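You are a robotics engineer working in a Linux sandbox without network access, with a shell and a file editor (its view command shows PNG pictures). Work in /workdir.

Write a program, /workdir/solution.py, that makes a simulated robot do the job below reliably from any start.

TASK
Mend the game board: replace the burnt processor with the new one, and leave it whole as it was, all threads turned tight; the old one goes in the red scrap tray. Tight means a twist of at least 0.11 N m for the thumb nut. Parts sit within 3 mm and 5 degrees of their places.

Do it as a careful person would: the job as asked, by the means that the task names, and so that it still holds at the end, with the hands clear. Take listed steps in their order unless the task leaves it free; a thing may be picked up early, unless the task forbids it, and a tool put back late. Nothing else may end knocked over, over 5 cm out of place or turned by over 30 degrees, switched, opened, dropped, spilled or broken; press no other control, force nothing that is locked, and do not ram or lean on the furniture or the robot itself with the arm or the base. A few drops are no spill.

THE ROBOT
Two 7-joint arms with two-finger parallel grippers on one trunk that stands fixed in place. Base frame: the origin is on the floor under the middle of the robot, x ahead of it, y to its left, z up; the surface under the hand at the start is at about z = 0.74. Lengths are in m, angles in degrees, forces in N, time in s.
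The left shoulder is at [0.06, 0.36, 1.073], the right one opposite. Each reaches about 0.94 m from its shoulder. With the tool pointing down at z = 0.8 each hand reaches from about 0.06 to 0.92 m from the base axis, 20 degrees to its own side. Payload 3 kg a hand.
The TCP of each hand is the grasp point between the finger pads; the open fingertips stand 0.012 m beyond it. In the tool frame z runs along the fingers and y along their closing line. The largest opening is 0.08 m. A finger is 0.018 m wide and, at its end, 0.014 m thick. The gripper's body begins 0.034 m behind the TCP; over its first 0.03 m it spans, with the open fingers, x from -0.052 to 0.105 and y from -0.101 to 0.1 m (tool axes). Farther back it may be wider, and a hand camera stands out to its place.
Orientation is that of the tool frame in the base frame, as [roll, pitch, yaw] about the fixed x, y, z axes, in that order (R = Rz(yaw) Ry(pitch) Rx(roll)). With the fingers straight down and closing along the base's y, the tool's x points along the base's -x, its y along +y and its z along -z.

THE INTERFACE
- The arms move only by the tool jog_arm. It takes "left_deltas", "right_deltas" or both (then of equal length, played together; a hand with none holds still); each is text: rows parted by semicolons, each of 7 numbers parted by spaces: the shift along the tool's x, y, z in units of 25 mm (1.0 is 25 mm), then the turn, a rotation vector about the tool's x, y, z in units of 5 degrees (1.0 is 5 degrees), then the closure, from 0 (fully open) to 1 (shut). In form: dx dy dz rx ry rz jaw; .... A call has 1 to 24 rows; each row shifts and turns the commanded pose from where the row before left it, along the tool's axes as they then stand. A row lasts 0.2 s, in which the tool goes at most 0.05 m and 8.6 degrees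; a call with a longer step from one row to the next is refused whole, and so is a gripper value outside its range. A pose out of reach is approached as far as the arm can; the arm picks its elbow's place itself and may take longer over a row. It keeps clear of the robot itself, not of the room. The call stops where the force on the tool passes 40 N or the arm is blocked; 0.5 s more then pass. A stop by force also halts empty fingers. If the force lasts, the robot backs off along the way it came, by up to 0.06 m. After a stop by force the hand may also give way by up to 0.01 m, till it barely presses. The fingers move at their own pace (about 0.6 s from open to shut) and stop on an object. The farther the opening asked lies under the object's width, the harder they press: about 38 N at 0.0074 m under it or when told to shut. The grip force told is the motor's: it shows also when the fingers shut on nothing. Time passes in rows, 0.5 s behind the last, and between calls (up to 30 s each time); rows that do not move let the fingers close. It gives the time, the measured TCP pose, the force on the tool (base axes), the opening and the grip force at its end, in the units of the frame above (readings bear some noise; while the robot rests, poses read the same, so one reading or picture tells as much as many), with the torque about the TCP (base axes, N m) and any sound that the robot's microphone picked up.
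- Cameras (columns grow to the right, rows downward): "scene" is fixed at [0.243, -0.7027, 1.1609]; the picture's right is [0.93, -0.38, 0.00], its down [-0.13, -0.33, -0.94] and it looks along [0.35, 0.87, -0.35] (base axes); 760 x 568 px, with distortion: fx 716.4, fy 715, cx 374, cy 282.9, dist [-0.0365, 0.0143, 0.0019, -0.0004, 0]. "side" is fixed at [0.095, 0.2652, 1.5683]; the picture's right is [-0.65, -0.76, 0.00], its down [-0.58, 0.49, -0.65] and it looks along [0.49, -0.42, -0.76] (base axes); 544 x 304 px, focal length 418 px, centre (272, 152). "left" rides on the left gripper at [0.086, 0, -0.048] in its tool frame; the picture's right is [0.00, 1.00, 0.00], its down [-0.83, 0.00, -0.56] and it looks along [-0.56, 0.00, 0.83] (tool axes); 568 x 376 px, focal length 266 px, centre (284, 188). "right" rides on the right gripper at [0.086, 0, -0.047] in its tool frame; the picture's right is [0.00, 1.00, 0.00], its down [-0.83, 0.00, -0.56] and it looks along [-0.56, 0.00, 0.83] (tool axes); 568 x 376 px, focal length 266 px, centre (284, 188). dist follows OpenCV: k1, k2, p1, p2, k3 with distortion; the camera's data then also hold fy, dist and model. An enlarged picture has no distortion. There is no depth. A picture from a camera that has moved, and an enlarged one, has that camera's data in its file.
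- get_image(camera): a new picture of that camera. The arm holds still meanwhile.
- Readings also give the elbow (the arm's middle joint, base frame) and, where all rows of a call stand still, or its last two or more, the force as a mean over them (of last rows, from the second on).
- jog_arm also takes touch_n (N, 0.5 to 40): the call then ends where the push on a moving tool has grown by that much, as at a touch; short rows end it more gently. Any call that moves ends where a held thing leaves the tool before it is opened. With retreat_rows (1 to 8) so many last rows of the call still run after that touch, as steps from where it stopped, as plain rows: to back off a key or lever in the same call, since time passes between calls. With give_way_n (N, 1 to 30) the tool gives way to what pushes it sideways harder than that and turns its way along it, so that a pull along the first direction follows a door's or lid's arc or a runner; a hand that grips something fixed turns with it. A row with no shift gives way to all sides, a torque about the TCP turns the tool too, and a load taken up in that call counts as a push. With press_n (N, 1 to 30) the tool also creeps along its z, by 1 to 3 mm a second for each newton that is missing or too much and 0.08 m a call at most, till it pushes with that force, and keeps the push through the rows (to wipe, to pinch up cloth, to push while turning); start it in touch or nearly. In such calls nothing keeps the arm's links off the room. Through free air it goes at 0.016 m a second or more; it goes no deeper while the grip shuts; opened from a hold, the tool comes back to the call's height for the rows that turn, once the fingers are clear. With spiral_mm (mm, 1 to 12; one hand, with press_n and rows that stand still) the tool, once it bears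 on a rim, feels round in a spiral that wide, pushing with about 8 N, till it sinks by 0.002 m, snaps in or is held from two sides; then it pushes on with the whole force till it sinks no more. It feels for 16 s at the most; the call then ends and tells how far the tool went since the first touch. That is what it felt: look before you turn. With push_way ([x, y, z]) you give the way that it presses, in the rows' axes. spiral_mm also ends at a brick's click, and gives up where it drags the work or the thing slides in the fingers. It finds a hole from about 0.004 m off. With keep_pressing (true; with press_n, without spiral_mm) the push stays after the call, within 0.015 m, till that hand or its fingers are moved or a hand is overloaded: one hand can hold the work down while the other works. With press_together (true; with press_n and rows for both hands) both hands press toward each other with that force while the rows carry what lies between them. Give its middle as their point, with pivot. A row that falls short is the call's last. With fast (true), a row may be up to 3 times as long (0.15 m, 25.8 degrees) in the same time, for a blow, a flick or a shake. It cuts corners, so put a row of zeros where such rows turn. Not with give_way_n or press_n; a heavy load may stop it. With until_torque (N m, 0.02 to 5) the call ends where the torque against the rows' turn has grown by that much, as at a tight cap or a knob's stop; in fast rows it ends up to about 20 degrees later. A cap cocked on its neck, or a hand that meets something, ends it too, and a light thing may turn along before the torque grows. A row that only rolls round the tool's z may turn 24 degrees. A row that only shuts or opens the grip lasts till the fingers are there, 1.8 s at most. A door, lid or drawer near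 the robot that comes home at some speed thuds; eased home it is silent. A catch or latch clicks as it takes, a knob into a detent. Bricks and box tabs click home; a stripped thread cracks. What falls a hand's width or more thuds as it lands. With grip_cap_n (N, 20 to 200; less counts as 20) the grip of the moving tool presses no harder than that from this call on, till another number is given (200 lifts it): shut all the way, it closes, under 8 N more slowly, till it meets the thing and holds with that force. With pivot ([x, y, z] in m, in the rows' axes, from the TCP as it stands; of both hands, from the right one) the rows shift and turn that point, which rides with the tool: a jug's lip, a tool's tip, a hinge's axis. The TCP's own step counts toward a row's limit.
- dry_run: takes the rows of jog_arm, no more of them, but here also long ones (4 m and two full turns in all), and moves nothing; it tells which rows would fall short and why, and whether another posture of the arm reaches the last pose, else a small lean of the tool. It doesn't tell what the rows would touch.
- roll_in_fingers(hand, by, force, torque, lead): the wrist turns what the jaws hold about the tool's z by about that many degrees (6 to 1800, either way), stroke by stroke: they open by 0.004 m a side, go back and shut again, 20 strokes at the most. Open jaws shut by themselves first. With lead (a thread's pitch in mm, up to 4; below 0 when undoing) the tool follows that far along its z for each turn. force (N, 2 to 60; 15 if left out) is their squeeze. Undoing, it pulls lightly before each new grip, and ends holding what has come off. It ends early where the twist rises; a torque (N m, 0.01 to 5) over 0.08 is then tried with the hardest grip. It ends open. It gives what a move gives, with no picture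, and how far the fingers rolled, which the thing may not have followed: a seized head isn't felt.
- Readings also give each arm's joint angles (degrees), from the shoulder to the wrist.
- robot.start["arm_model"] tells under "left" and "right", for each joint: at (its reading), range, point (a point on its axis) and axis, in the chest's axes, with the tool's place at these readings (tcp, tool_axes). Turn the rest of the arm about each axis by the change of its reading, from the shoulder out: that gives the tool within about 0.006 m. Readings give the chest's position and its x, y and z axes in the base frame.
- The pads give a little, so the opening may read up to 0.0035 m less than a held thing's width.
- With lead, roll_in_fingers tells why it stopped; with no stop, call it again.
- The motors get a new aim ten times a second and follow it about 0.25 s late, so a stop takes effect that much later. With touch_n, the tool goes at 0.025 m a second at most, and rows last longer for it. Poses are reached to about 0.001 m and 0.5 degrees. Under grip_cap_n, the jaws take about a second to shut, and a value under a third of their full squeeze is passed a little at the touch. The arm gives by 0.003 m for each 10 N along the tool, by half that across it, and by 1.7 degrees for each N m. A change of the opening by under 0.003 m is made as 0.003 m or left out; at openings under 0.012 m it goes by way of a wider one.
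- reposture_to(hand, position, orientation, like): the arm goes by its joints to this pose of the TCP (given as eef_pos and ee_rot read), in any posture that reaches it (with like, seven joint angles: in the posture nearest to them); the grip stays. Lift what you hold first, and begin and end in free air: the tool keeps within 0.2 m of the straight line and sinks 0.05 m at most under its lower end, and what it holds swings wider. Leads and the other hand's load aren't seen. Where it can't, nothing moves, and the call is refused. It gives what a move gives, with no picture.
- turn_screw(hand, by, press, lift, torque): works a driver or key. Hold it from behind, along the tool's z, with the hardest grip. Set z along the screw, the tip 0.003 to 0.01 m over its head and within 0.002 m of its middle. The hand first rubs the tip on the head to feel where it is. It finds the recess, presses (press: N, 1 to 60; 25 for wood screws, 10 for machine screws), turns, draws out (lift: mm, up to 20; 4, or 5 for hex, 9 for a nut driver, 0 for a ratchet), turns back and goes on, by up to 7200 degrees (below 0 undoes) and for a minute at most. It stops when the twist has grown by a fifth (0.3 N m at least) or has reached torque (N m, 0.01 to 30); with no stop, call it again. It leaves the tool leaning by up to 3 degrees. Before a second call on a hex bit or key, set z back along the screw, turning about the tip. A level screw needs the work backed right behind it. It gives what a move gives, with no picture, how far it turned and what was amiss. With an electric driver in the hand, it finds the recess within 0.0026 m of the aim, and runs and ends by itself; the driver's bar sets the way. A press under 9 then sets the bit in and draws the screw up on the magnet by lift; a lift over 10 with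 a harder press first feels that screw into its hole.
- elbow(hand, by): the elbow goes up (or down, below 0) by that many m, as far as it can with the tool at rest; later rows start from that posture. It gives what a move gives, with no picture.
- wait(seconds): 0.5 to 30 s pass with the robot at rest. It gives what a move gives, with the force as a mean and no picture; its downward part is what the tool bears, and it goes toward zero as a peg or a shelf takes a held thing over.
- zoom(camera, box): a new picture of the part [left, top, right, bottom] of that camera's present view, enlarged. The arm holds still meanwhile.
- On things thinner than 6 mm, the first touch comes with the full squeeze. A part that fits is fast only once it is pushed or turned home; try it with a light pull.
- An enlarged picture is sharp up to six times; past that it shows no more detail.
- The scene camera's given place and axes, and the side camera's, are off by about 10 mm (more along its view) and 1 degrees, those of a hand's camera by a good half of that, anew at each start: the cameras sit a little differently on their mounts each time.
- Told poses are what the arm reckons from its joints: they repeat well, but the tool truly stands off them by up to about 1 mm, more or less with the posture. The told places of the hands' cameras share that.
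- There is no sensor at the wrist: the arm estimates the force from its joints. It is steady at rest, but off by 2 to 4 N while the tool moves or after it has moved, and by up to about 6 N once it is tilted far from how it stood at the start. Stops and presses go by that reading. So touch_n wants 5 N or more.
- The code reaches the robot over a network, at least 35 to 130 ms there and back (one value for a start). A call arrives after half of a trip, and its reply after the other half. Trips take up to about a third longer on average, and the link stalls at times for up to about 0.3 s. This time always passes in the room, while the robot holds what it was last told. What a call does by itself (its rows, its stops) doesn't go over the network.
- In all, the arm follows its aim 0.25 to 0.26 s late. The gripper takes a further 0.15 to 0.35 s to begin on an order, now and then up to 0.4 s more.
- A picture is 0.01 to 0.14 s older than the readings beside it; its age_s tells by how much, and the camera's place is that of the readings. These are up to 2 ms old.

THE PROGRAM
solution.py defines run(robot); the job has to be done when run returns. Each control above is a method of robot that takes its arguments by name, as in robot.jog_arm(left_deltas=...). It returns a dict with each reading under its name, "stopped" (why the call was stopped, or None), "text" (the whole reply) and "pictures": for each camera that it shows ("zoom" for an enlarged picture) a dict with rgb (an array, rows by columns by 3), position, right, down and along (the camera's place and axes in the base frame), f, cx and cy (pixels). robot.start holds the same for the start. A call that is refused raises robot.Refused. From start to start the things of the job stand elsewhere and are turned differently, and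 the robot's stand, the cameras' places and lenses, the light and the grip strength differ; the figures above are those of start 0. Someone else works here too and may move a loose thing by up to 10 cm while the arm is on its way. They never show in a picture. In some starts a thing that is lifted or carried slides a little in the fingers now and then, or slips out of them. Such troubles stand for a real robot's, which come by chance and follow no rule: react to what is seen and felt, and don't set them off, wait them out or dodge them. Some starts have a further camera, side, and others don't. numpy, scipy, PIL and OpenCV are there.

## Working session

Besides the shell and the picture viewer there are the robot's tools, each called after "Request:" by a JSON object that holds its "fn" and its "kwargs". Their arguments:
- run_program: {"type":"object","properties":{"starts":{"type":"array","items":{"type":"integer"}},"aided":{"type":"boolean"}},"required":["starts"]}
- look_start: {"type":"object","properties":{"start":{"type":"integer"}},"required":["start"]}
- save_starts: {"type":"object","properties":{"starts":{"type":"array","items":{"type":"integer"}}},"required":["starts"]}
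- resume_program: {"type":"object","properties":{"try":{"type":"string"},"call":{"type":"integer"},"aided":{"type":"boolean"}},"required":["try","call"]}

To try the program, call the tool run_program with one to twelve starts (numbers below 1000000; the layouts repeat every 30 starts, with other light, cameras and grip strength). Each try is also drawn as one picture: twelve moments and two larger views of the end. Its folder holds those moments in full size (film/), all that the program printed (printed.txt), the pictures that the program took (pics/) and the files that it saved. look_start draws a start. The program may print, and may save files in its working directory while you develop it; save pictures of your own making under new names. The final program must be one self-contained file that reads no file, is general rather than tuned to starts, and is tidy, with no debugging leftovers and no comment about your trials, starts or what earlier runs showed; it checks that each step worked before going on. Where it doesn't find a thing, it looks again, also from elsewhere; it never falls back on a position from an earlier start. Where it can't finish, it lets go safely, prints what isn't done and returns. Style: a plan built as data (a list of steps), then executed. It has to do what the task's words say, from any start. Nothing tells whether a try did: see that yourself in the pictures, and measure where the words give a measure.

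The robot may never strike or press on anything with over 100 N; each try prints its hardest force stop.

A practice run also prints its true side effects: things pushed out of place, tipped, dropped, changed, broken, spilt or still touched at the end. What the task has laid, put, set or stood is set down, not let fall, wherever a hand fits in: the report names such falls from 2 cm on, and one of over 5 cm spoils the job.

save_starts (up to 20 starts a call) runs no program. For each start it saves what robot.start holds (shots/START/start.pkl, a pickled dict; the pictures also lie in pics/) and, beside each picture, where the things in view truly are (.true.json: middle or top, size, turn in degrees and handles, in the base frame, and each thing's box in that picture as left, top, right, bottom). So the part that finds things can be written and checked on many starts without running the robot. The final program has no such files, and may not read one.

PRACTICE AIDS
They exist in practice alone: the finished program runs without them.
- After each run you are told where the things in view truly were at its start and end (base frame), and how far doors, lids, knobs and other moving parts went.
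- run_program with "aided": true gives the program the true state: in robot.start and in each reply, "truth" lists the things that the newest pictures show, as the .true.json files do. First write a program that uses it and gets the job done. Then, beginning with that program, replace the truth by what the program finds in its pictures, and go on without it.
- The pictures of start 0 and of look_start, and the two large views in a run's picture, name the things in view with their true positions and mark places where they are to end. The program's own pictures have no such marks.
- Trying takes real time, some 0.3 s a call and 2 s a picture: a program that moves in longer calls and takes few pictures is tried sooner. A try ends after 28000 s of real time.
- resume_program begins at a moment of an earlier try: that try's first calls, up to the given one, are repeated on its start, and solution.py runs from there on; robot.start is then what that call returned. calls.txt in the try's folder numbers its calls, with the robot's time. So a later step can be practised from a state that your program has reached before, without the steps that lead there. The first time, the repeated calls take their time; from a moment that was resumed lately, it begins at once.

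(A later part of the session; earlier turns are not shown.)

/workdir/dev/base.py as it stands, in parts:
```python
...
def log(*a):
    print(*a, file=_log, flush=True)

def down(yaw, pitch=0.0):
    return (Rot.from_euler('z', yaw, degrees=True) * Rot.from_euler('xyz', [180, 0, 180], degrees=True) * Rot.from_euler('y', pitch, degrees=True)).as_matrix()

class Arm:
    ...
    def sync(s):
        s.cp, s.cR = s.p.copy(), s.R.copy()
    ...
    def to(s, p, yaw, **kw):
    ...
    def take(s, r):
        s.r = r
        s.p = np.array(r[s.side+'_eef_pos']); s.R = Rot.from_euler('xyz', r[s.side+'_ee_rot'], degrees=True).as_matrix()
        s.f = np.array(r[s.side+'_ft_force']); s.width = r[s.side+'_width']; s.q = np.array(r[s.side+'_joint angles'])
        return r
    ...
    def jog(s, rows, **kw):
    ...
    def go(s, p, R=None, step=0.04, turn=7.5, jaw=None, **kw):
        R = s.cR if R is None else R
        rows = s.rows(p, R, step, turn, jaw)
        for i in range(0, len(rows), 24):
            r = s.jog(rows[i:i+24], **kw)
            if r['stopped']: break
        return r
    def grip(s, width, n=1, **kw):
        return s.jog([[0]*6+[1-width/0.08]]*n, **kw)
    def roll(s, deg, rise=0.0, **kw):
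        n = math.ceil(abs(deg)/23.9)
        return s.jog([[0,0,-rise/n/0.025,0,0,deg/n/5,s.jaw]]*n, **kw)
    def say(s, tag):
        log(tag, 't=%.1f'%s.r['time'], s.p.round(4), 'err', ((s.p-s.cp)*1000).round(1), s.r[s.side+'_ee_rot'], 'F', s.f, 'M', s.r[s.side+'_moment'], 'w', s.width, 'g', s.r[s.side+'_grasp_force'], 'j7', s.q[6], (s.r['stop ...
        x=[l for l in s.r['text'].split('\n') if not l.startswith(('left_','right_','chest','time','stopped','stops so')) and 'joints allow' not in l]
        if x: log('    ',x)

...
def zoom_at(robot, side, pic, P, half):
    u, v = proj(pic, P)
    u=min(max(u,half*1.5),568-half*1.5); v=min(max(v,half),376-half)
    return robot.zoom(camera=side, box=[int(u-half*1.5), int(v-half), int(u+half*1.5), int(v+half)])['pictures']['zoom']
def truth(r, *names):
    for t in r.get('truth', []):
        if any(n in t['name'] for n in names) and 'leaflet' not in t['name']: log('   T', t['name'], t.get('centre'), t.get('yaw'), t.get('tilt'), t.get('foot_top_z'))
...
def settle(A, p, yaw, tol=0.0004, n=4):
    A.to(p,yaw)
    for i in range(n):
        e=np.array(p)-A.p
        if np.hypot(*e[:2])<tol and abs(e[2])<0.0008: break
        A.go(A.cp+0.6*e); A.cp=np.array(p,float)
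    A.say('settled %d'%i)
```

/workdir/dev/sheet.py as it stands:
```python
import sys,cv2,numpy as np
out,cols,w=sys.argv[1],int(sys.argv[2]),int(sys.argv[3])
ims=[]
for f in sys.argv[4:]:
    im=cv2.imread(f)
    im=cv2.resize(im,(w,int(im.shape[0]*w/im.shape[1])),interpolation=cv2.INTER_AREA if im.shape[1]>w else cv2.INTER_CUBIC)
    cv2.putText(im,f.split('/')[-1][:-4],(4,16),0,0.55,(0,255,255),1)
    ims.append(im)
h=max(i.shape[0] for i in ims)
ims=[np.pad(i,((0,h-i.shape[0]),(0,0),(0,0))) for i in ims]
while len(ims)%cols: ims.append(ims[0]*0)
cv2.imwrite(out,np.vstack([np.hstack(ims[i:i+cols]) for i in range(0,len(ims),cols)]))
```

Request:
{"fn": "resume_program", "kwargs": {"try": "009_start0", "call": 246, "aided": true}}

```text
start 0: the program ran to its end; ended at 458 s after 49 calls; force stops 2, the hardest at 59 N; side effects: club tee was pushed out of place; picture: runs/010_start0/film.png
truly, at the start (base frame, m): game board middle [0.487, -0.017, 0.776], turned -90.0 degrees; heat sink middle [0.487, 0.003, 0.775], turned -90.0 degrees; cooling fan middle [0.486, 0.003, 0.792], turned -90.0 degrees; fan guard middle [0.486, 0.003, 0.803], turned -90.0 degrees; new processor middle [0.6, -0.254, 0.756], turned -66.0 degrees; thumb nut middle [0.466, 0.023, 0.811], turned -90.0 degrees; thumb nut middle [0.507, -0.017, 0.811], turned -90.0 degrees; burnt processor middle [0.487, 0.003, 0.761], turned -90.0 degrees; game scrap top [0.587, 0.248, 0.744], turned -109.0 degrees; red scrap tray middle [0.587, 0.248, 0.755], turned -109.0 degrees; pink spares tray middle [0.6, -0.254, 0.755], turned -66.0 degrees; game board leaflet middle [0.824, -0.029, 0.873], turned -78.0 degrees; yellow cloth middle [0.639, 0.487, 0.756], its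 own corners [[0.615, 0.555, 0.741], [0.564, 0.472, 0.741], [0.694, 0.367, 0.741], [0.734, 0.545, 0.741]], 34% lying open; orange t-shirt middle [0.649, -0.53, 0.77], its own corners (two of the hem, then the upper outer ends) [[0.571, -0.509, 0.742], [0.638, -0.559, 0.745], [0.636, -0.615, 0.741], [0.593, -0.441, 0.741]], the middle of its top edge [0.746, -0.555, 0.749], 18% lying open
truly, at the end (base frame, m): game board middle [0.486, -0.018, 0.776], turned -90.0 degrees; heat sink middle [0.401, -0.36, 0.75], turned -90.0 degrees; cooling fan middle [0.478, -0.319, 0.747], turned -88.0 degrees; fan guard middle [0.48, -0.21, 0.743], turned -90.0 degrees; thumb nut middle [0.4, -0.2, 0.745], turned 175.0 degrees; thumb nut middle [0.399, -0.259, 0.745], turned 21.0 degrees; burnt processor middle [0.587, 0.248, 0.748], turned -109.0 degrees; game scrap top [0.587, 0.248, 0.744], turned -109.0 degrees; orange t-shirt middle [0.561, -0.174, 0.776], its own corners (two of the hem, then the upper outer ends) [[0.507, -0.288, 0.742], [0.535, -0.253, 0.75], [0.497, -0.125, 0.798], [0.544, -0.088, 0.76]], the middle of its top edge [0.653, -0.277, 0.755], 19% lying open; pink spares tray middle [0.6, -0.255, 0.755], turned -66.0 degrees; red scrap tray middle [0.587, 0.248, 0.755], turned -109.0 degrees; yellow cloth middle [0.639, 0.487, 0.756], its own corners [[0.615, 0.555, 0.741], [0.564, 0.472, 0.741], [0.694, 0.367, 0.741], [0.734, 0.545, 0.741]], 34% lying open; game board leaflet middle [0.824, -0.029, 0.873], turned -78.0 degrees; teal handheld middle [0.57, 0.66, 0.749], turned 0.0 degrees; brown mailer right inner wall middle [0.426, 0.72, 0.741], turned to 0.0 degrees (shut 90.0, open 0.0)
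truly, parts that move: brown mailer right inner wall turns from 90 (shut) to 0 (open) degrees: 0 at the start, 0 to 0 on the way, 0 at the end
```

```bash
cd /workdir; cat runs/010*/log.txt | grep -v "resync\|0.399, -0.259" | cut -c1-200
```

```text
shut t=421.0 [ 0.5191 -0.1021  0.8294] err [-0.6  0.6  0.6] [-179.4, -0.4, 31.4] F [ 0.6 -1.8  0. ] M [0.11, -0.13, 0.0] w 0.0 g 2.0 j7 -142.1 
turn t=424.9 [ 0.5194 -0.1022  0.8297] err [-0.3  0.5  0.9] [180.0, 0.9, -104.7] F [-0.4 -0.5 -1.3] M [0.02, -0.17, -0.02] w 0.0 g 2.3 j7 -18.6 
   T game board [0.486, -0.018, 0.776] -90.0 0 [0.74, 0.813]
   T thumb nut [0.4, -0.2, 0.745] 175.0 0 [0.74, 0.751]
turn t=429.4 [ 0.519  -0.1031  0.8291] err [-0.7 -0.4  0.3] [179.8, -0.8, 119.6] F [ 0.8  0.3 -1. ] M [-0.14, -0.01, -0.02] w 0.0 g 2.6 j7 100.7 
   T game board [0.486, -0.018, 0.776] -90.0 0 [0.74, 0.813]
   T thumb nut [0.4, -0.2, 0.745] 175.0 0 [0.74, 0.751]
shut t=435.3 [ 0.519  -0.1027  0.8288] err [-0.7  0.   0. ] [-179.2, -0.2, 10.3] F [-0.2  0.1 -1. ] M [0.04, -0.15, 0.0] w 0.0 g 7.7 j7 -122.3 
cap t=436.0 [ 0.519  -0.1027  0.8288] err [-0.7  0.   0. ] [-179.2, -0.2, 10.3] F [-0.5  0.  -0.9] M [0.04, -0.19, -0.01] w 0.0 g 7.8 j7 -122.3 
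step t=436.8 [ 0.5193 -0.1029  0.8288] err [-0.4 -0.2  0. ] [-179.2, -0.2, 2.2] F [-1.  -1.1  0. ] M [0.12, -0.27, -0.02] w 0.0 g 7.8 j7 -114.8 
step t=437.6 [ 0.5189 -0.1024  0.8288] err [-0.8  0.3  0. ] [-179.0, 0.2, -6.3] F [-0.7  0.8 -1.1] M [-0.01, -0.23, 0.0] w 0.0 g 7.2 j7 -107.2 
   T thumb nut [0.4, -0.2, 0.745] 175.0 0 [0.74, 0.751]
step t=438.5 [ 0.5191 -0.1028  0.8296] err [-0.6 -0.1  0.8] [-179.4, 0.3, -14.0] F [-0.2  1.4 -1.1] M [-0.11, -0.04, -0.07] w 0.0 g 6.8 j7 -100.3 
step t=439.2 [ 0.519  -0.1031  0.8295] err [-0.7 -0.4  0.7] [-179.4, 0.3, -22.1] F [ 0.   0.3 -1.2] M [0.0, 0.01, -0.06] w 0.0 g 7.6 j7 -92.8 
   T thumb nut [0.4, -0.2, 0.745] 175.0 0 [0.74, 0.751]
step t=440.1 [ 0.5191 -0.1033  0.8291] err [-0.6 -0.6  0.3] [-179.3, 0.4, -29.8] F [ 0.  -1.1  0.2] M [-0.08, -0.08, -0.04] w 0.0 g 7.6 j7 -85.4 
step t=440.9 [ 0.5188 -0.1027  0.8288] err [-0.9  0.   0. ] [-179.4, 0.4, -38.1] F [ 1.1 -0.5  0.7] M [-0.03, -0.03, 0.06] w 0.0 g 7.9 j7 -77.7 
   T thumb nut [0.4, -0.2, 0.745] 175.0 0 [0.74, 0.751]
step t=441.8 [ 0.5188 -0.1027  0.8286] err [-0.9  0.  -0.2] [-179.3, 0.5, -45.8] F [ 1.  -0.9  0.1] M [0.06, 0.0, 0.04] w 0.0 g 7.9 j7 -70.8 
step t=442.6 [ 0.519  -0.103   0.8285] err [-0.7 -0.3 -0.3] [-179.6, 0.9, -54.0] F [ 0.7 -1.1 -1. ] M [0.12, -0.09, 0.02] w 0.0 g 8.0 j7 -63.9 
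   T thumb nut [0.4, -0.2, 0.745] 175.0 0 [0.74, 0.751]
cap t=443.4 [ 0.5186 -0.1026  0.8287] err [-1.1  0.1 -0.1] [-179.5, 0.8, -53.8] F [ 1.3 -1.2 -1. ] M [0.1, -0.04, -0.03] w 0.0 g 7.0 j7 -63.9 
step t=444.2 [ 0.5187 -0.1027  0.8286] err [-1.   0.  -0.2] [-179.5, 0.8, -61.9] F [ 1.7 -1.3 -0.6] M [0.13, 0.02, -0.04] w 0.0 g 7.1 j7 -56.6 
step t=445.0 [ 0.5188 -0.1027  0.8296] err [-0.9  0.   0.8] [-179.8, 0.6, -70.0] F [ 1.5 -0.4 -0.4] M [0.14, 0.11, 0.0] w 0.0 g 7.4 j7 -49.5 
   T thumb nut [0.4, -0.2, 0.745] 175.0 0 [0.74, 0.751]
step t=446.0 [ 0.5192 -0.1028  0.8292] err [-0.5 -0.1  0.4] [-179.8, 0.6, -78.1] F [ 0.7 -1.6  0.3] M [0.08, -0.04, 0.01] w 0.0 g 7.2 j7 -42.2 
step t=446.8 [ 0.5191 -0.1026  0.8294] err [-0.6  0.1  0.6] [179.9, 0.7, -85.9] F [ 0.3 -0.2 -0.9] M [0.08, -0.11, -0.02] w 0.0 g 7.3 j7 -34.8 
   T thumb nut [0.4, -0.2, 0.745] 175.0 0 [0.74, 0.751]
step t=447.7 [ 0.5193 -0.1028  0.8291] err [-0.4 -0.1  0.3] [179.9, 0.8, -93.9] F [-0.5  0.2 -2. ] M [0.01, -0.14, 0.05] w 0.0 g 8.0 j7 -27.7 
step t=448.5 [ 0.5192 -0.1026  0.8293] err [-0.5  0.1  0.5] [179.9, 0.8, -101.7] F [ 0.4  0.5 -2.8] M [-0.08, -0.15, -0.01] w 0.0 g 7.6 j7 -20.8 
   T thumb nut [0.4, -0.2, 0.745] 175.0 0 [0.74, 0.751]
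step t=449.4 [ 0.5193 -0.1028  0.8291] err [-0.4 -0.1  0.3] [179.8, 0.8, -110.1] F [-0.5 -0.3 -1. ] M [0.01, -0.17, -0.03] w 0.0 g 7.3 j7 -13.5 
step t=450.1 [ 0.5187 -0.1027  0.8293] err [-1.   0.   0.5] [179.8, 0.8, -117.7] F [-0.4 -0.4 -1.1] M [0.04, -0.07, 0.01] w 0.0 g 7.2 j7 -6.7 
   T thumb nut [0.4, -0.2, 0.745] 175.0 0 [0.74, 0.751]
cap t=451.0 [ 0.5188 -0.1028  0.8292] err [-0.9 -0.1  0.4] [179.8, 0.8, -117.6] F [-0.6 -0.2 -1. ] M [0.04, -0.1, 0.02] w 0.0 g 7.5 j7 -6.8 
step t=451.8 [ 0.5192 -0.1032  0.8287] err [-0.5 -0.5 -0.1] [179.4, 0.3, -125.8] F [-0.1  0.  -1.8] M [-0.07, -0.08, -0.06] w 0.0 g 7.5 j7 -0.2 
step t=452.5 [ 0.5189 -0.1026  0.8298] err [-0.8  0.1  1. ] [179.3, 0.3, -133.9] F [-0.5  0.4 -1.8] M [-0.08, -0.24, -0.03] w 0.0 g 7.9 j7 6.8 
   T thumb nut [0.4, -0.2, 0.745] 175.0 0 [0.74, 0.751]
step t=453.4 [ 0.5191 -0.1029  0.8293] err [-0.6 -0.2  0.5] [179.3, 0.3, -141.9] F [ 0.  -0.1 -1.5] M [0.06, -0.06, -0.05] w 0.0 g 7.6 j7 13.8 
step t=454.2 [ 0.5189 -0.1032  0.8288] err [-0.8 -0.5  0. ] [179.2, 0.2, -150.1] F [ 1.3 -0.4 -0.4] M [0.17, -0.12, 0.03] w 0.0 g 7.2 j7 21.0 
   T thumb nut [0.4, -0.2, 0.745] 175.0 0 [0.74, 0.751]
step t=455.1 [ 0.519 -0.103  0.829] err [-0.7 -0.3  0.2] [179.2, 0.2, -157.8] F [ 0.9 -0.6 -1.5] M [0.08, 0.08, -0.07] w 0.0 g 7.2 j7 27.7 
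step t=455.8 [ 0.5191 -0.1024  0.8295] err [-0.6  0.3  0.7] [179.2, 0.3, -165.8] F [-0.2  0.  -1. ] M [0.0, -0.15, -0.02] w 0.0 g 7.6 j7 35.7 
   T thumb nut [0.4, -0.2, 0.745] 175.0 0 [0.74, 0.751]
step t=456.7 [ 0.5184 -0.1025  0.8295] err [-1.3  0.2  0.7] [179.2, 0.3, -174.0] F [-0.4 -0.2 -1.8] M [0.03, -0.09, -0.06] w 0.0 g 7.8 j7 42.9 
step t=457.5 [ 0.5189 -0.1027  0.8292] err [-0.8  0.   0.4] [178.9, -0.3, 178.1] F [-0.4  0.6 -0.3] M [-0.12, -0.07, 0.01] w 0.0 g 7.6 j7 49.2 
   T thumb nut [0.4, -0.2, 0.745] 175.0 0 [0.74, 0.751]
   T game board [0.486, -0.018, 0.776] -90.0 0 [0.74, 0.813]
   T thumb nut [0.4, -0.2, 0.745] 175.0 0 [0.74, 0.751]
```

View /workdir/runs/010_start0/film.png

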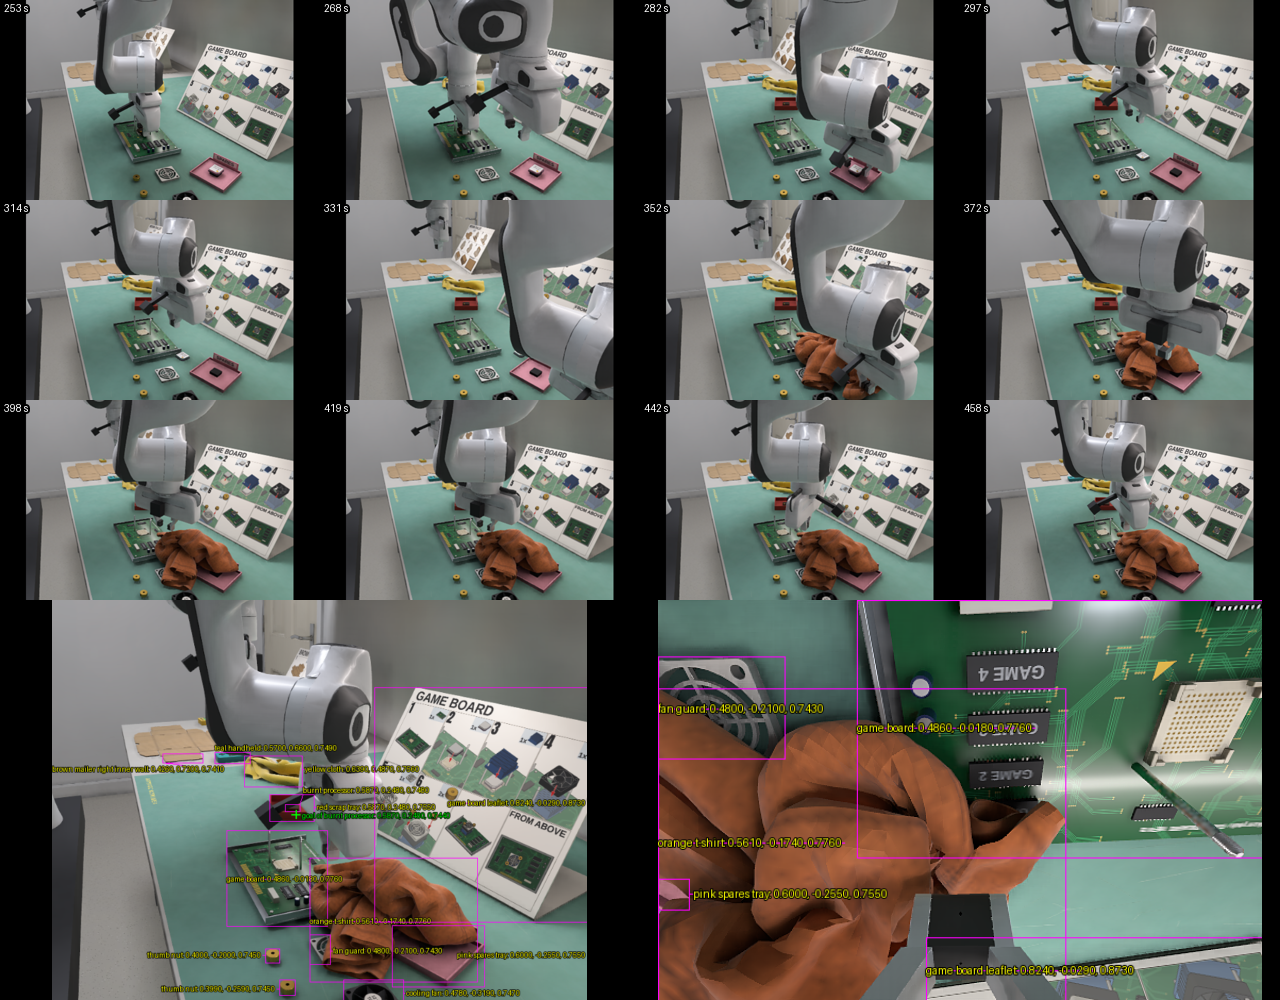

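```bash
cd /workdir; diff <(cut -d' ' -f1-5 runs/009_start0/calls.txt) <(cut -d' ' -f1-5 runs/010_start0/calls.txt) | head -20; diff runs/008_start0/calls.txt runs/009_start0/calls.txt | head -5; paste runs/009_start0/calls.txt runs/010_start0/calls.txt | sed -n '125,175p'
```

```text
164,246c164,295
< 164 290.0 s jog_arm
< 165 290.1 s get_image
< 166 290.2 s zoom
< 167 291.4 s jog_arm
< 168 292.2 s jog_arm
< 169 292.3 s get_image
< 170 292.4 s zoom
< 171 294.3 s jog_arm
< 172 294.4 s get_image
< 173 294.5 s zoom
< 174 295.5 s jog_arm
< 175 297.9 s jog_arm
< 176 298.0 s get_image
< 177 298.1 s zoom
< 178 300.6 s jog_arm
< 179 301.4 s jog_arm
< 180 303.1 s jog_arm
< 181 303.8 s jog_arm
< 182 304.6 s jog_arm
129a130,246
> 130 256.1 s jog_arm
> 131 258.5 s jog_arm
> 132 259.2 s jog_arm
> 133 261.8 s jog_arm
125 252.9 s jog_arm	125 252.9 s jog_arm
126 253.0 s get_image	126 253.0 s get_image
127 253.1 s zoom	127 253.1 s zoom
128 253.2 s zoom	128 253.2 s zoom
129 253.3 s zoom	129 253.3 s zoom
130 256.1 s jog_arm	130 256.1 s jog_arm
131 258.5 s jog_arm	131 258.5 s jog_arm
132 259.2 s jog_arm	132 259.2 s jog_arm
133 261.8 s jog_arm	133 261.8 s jog_arm
134 261.9 s get_image	134 261.9 s get_image
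135 262.0 s zoom	135 262.0 s zoom
136 263.0 s jog_arm	136 263.0 s jog_arm
137 264.8 s jog_arm	137 264.8 s jog_arm
138 266.3 s jog_arm	138 266.3 s jog_arm
139 266.4 s get_image	139 266.4 s get_image
140 266.5 s zoom	140 266.5 s zoom
141 267.5 s jog_arm	141 267.5 s jog_arm
142 270.1 s jog_arm	142 270.1 s jog_arm
143 270.2 s get_image	143 270.2 s get_image
144 270.3 s zoom	144 270.3 s zoom
145 272.3 s jog_arm	145 272.3 s jog_arm
146 272.3 s get_image	146 272.3 s get_image
147 272.4 s zoom	147 272.4 s zoom
148 273.6 s jog_arm	148 273.6 s jog_arm
149 275.5 s jog_arm	149 275.5 s jog_arm
150 276.4 s jog_arm	150 276.4 s jog_arm
151 277.4 s jog_arm	151 277.4 s jog_arm
152 277.7 s get_image	152 277.7 s get_image
153 277.8 s zoom	153 277.8 s zoom
154 279.6 s jog_arm	154 279.6 s jog_arm
155 281.0 s jog_arm	155 281.0 s jog_arm
156 282.3 s jog_arm	156 282.3 s jog_arm
157 283.1 s jog_arm	157 283.1 s jog_arm
158 284.7 s jog_arm	158 284.7 s jog_arm
159 284.8 s get_image	159 284.8 s get_image
160 284.8 s zoom	160 284.8 s zoom
161 287.6 s jog_arm	161 287.6 s jog_arm
162 287.7 s get_image	162 287.7 s get_image
163 287.8 s zoom	163 287.8 s zoom
164 290.0 s jog_arm	164 289.6 s jog_arm
165 290.1 s get_image	165 289.7 s get_image
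166 290.2 s zoom	166 289.8 s zoom
167 291.4 s jog_arm	167 291.1 s jog_arm
168 292.2 s jog_arm	168 291.9 s jog_arm
169 292.3 s get_image	169 292.0 s get_image
170 292.4 s zoom	170 292.1 s zoom
171 294.3 s jog_arm	171 293.7 s jog_arm
172 294.4 s get_image	172 293.8 s get_image
173 294.5 s zoom	173 293.9 s zoom
174 295.5 s jog_arm	174 295.1 s jog_arm
175 297.9 s jog_arm	175 297.5 s jog_arm
```

```bash
cd /workdir
python3 - <<'E'
import pickle,numpy as np,cv2
from scipy.spatial.transform import Rotation as Rot
ims=[]
for s in range(30):
    st=pickle.load(open(f'shots/{s}/start.pkl','rb'))
    o=''
    for h in ('left','right'):
        p=st['pictures'][h]; R=Rot.from_euler('xyz',st[h+'_ee_rot'],degrees=True).as_matrix()
        o+=f" {(R.T@(p['position']-st[h+'_eef_pos'])*1000).round(1)} {(R.T@p['along']).round(3)} {p['f']} {p['cx']} {p['cy']} {p['rgb'].shape[:2]} {'dist' in p}"
    if s<12: print(s,o, st['pictures']['scene']['rgb'].shape)
    if s<20: ims.append(st['pictures']['right']['rgb'][230:,:,::-1])
cv2.imwrite('pics/a.png',np.vstack([np.hstack(ims[i:i+2]) for i in range(0,14,2)]))
E
```

```text
0  [ 85.3  -1.1 -47.8] [-0.561  0.     0.828] 266.4 284.0 188.0 (376, 568) False [ 85.1  -0.9 -47.5] [-0.562  0.     0.827] 266.4 284.0 188.0 (376, 568) False (568, 760, 3)
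1  [ 86.    0.9 -47.9] [-0.564  0.003  0.826] 266.4 284.0 188.0 (376, 568) False [ 86.4   0.8 -47.7] [-0.564  0.002  0.826] 266.4 284.0 188.0 (376, 568) False (568, 760, 3)
2  [ 85.3   0.7 -48.4] [-0.563  0.     0.826] 266.4 284.0 188.0 (376, 568) False [ 85.8   1.3 -47.6] [-0.563  0.     0.826] 266.4 284.0 188.0 (376, 568) False (568, 760, 3)
3  [ 84.9  -0.3 -47.8] [-0.563  0.     0.827] 266.4 284.0 188.0 (376, 568) False [ 84.6   0.  -47.5] [-0.563 -0.     0.826] 266.4 284.0 188.0 (376, 568) False (568, 760, 3)
4  [ 86.9  -0.4 -48.3] [-0.562 -0.     0.827] 266.4 284.0 188.0 (376, 568) False [ 86.8  -1.3 -47.6] [-0.563 -0.     0.827] 266.4 284.0 188.0 (376, 568) False (568, 760, 3)
5  [ 85.   -0.2 -47.9] [-0.564 -0.     0.826] 266.4 284.0 188.0 (376, 568) False [ 84.9   0.3 -47.9] [-0.563  0.     0.826] 266.4 284.0 188.0 (376, 568) False (568, 760, 3)
6  [ 86.1   0.7 -48. ] [-0.563  0.001  0.826] 266.4 284.0 188.0 (376, 568) False [ 86.9   0.6 -47.7] [-0.563  0.001  0.827] 266.4 284.0 188.0 (376, 568) False (568, 760, 3)
7  [ 85.2   0.9 -48.1] [-0.564  0.     0.826] 266.4 284.0 188.0 (376, 568) False [ 85.4   1.4 -47.6] [-0.563 -0.     0.826] 266.4 284.0 188.0 (376, 568) False (568, 760, 3)
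8  [ 84.9   0.5 -48. ] [-0.561 -0.     0.828] 266.4 284.0 188.0 (376, 568) False [ 85.1   1.  -47.5] [-0.561 -0.001  0.828] 266.4 284.0 188.0 (376, 568) False (568, 760, 3)
9  [ 86.6   0.1 -48. ] [-0.562 -0.002  0.827] 266.4 284.0 188.0 (376, 568) False [ 87.   -0.4 -47.5] [-0.561 -0.001  0.828] 266.4 284.0 188.0 (376, 568) False (568, 760, 3)
10  [ 84.8  -0.  -48.1] [-0.563  0.001  0.826] 266.4 284.0 188.0 (376, 568) False [ 84.8   0.6 -47.7] [-0.564  0.001  0.826] 266.4 284.0 188.0 (376, 568) False (568, 760, 3)
11  [ 85.5  -1.  -48.1] [-0.564  0.002  0.826] 266.4 284.0 188.0 (376, 568) False [ 85.1  -0.6 -47.7] [-0.563  0.001  0.826] 266.4 284.0 188.0 (376, 568) False (568, 760, 3)
```

View /workdir/pics/a.png

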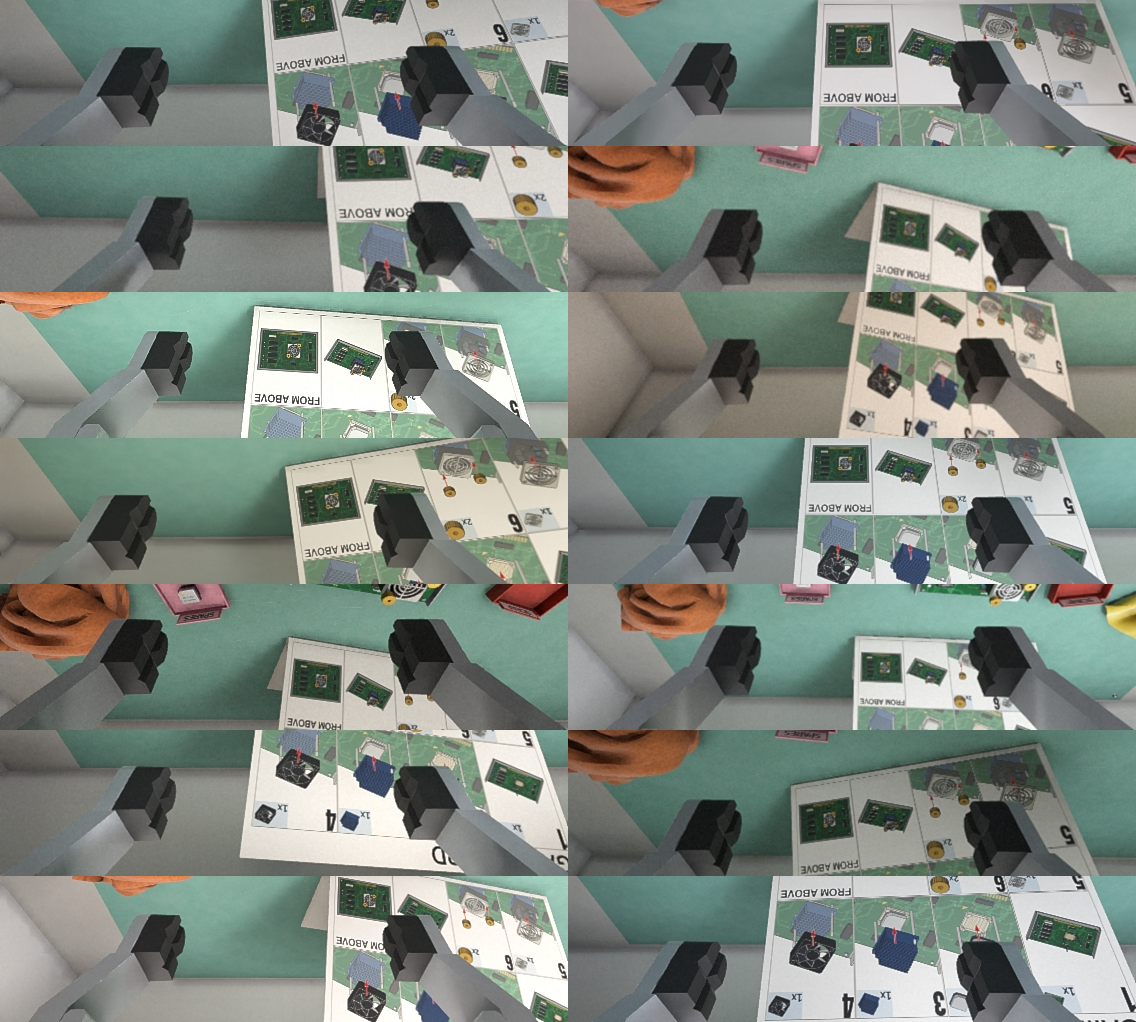

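```bash
cd /workdir; cat > dev/e9.py <<'E'
def find(r,name):
    return [t for t in r['truth'] if t['name']==name]
DATA=[]
def rec(robot,A,tag,P=None,half=60):
    A.jog([[0]*6+[A.jaw]])
    r=robot.get_image(camera=A.side); p=r['pictures'][A.side]
    d=dict(tag=tag,side=A.side,pic=p,read={k:v for k,v in A.r.items() if k not in('pictures','truth','text')},truth=r['truth'],keys=list(r))
    if P is not None: d['zoom']=zoom_at(robot,A.side,p,P,half)
    DATA.append(d); pickle.dump(DATA,open('data.pkl','wb'))
def run(robot):
    R = Arm(robot,'right'); L = Arm(robot,'left')
    g=find(robot.start,'fan guard')[0]; C=np.array(g['centre'][:2]); psi=g['yaw']+90
    n=find(robot.start,'new processor')[0]; P=np.array(n['centre'][:2])
    nuts=[np.array(t['centre'][:2]) for t in find(robot.start,'thumb nut')]
    variant={-90:0,-122:1,-56:2,-124:3,-81:4,-105:5}[int(g['yaw'])]
    L.to([0.45,0.38,1.0],0); R.to([0.45,-0.38,1.0],0)
    for A,sg in ((L,-1),(R,1)):
        home=A.cp.copy()
        A.to([0.42,-sg*0.3,0.86],0)
        for w in (0.08,0.05,0.02):
            A.grip(w); rec(robot,A,'fingers',A.p,70 if w<0.06 else 100)
        A.grip(0.08); A.to([0.42,-sg*0.3,0.92],0)
        for k,(y,z) in enumerate([(0,0.95),(0,0.88),(60,0.88),(120,0.90),(180,0.88),(180,0.95),(90,0.86)]):
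            A.to([*C,z],sg*y); rec(robot,A,'board',[*C,0.80],80)
        A.to([*C,0.90],0)
        for pitch in (-20,20):
            A.go([*C,0.89],down(0,pitch)); rec(robot,A,'tilt',[*C,0.80],80)
        A.go([*C,0.92],down(0))
        if A is R:
            for y,z in [(0,0.90),(0,0.82),(90,0.82),(180,0.82)]:
                A.to([*P,max(z,A.cp[2])],y); A.to([*P,z],y); rec(robot,A,'new',[*P,0.76],45)
            A.to([*P,0.92],0)
        A.to(home,0)
    N=nuts[0]
    R.to([*N,0.87],-20,jaw=1-0.028/0.08); settle(R,[*N,0.8198],-20)
    truth(robot.get_image(camera='right'),'nut')
    R.grip(0.0,grip_cap_n=25); R.say('shut')
    for i in range(5):
        R.jog([[0,0,0,0,0,-0.8,1]]); R.say('undo')
    truth(robot.get_image(camera='right'),'nut')
    R.roll(-180); R.say('undone'); truth(robot.get_image(camera='right'),'nut')
    if variant<2:
        for i in range(2):
            R.jog([[0,0,0,0,0,1.6,1]]*(20 if i==0 else 8),until_torque=0.12); R.say('turn')
            truth(robot.get_image(camera='right'),'nut','game board')
            if R.r['stopped']: break
        for cap in (20,30,200):
            R.grip(0.026); R.roll(-60); R.grip(0.0,grip_cap_n=cap); R.say('cap')
            for i in range(8):
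                R.jog([[0,0,0,0,0,1.6,1]]); R.say('step')
                if i%2: truth(robot.get_image(camera='right'),'nut')
    else:
        R.grip(0.026,grip_cap_n=200)
        for tq in [(0.13,0.2,0.3),(0.2,0.4),(0.16,0.25,0.6),(0.3,1.0)][variant-2]:
            R.take(robot.roll_in_fingers(hand='right',by=400,lead=0.7,force=15,torque=tq)); R.sync(); R.say('roll %g'%tq)
            truth(robot.get_image(camera='right'),'nut','game board')
    truth(robot.get_image(camera='right'),'nut','game board')
    R.grip(0.03); R.go(R.cp+[0,0,0.06])
E
cat dev/base.py dev/e9.py > solution.py
```

```text
(no output)
```

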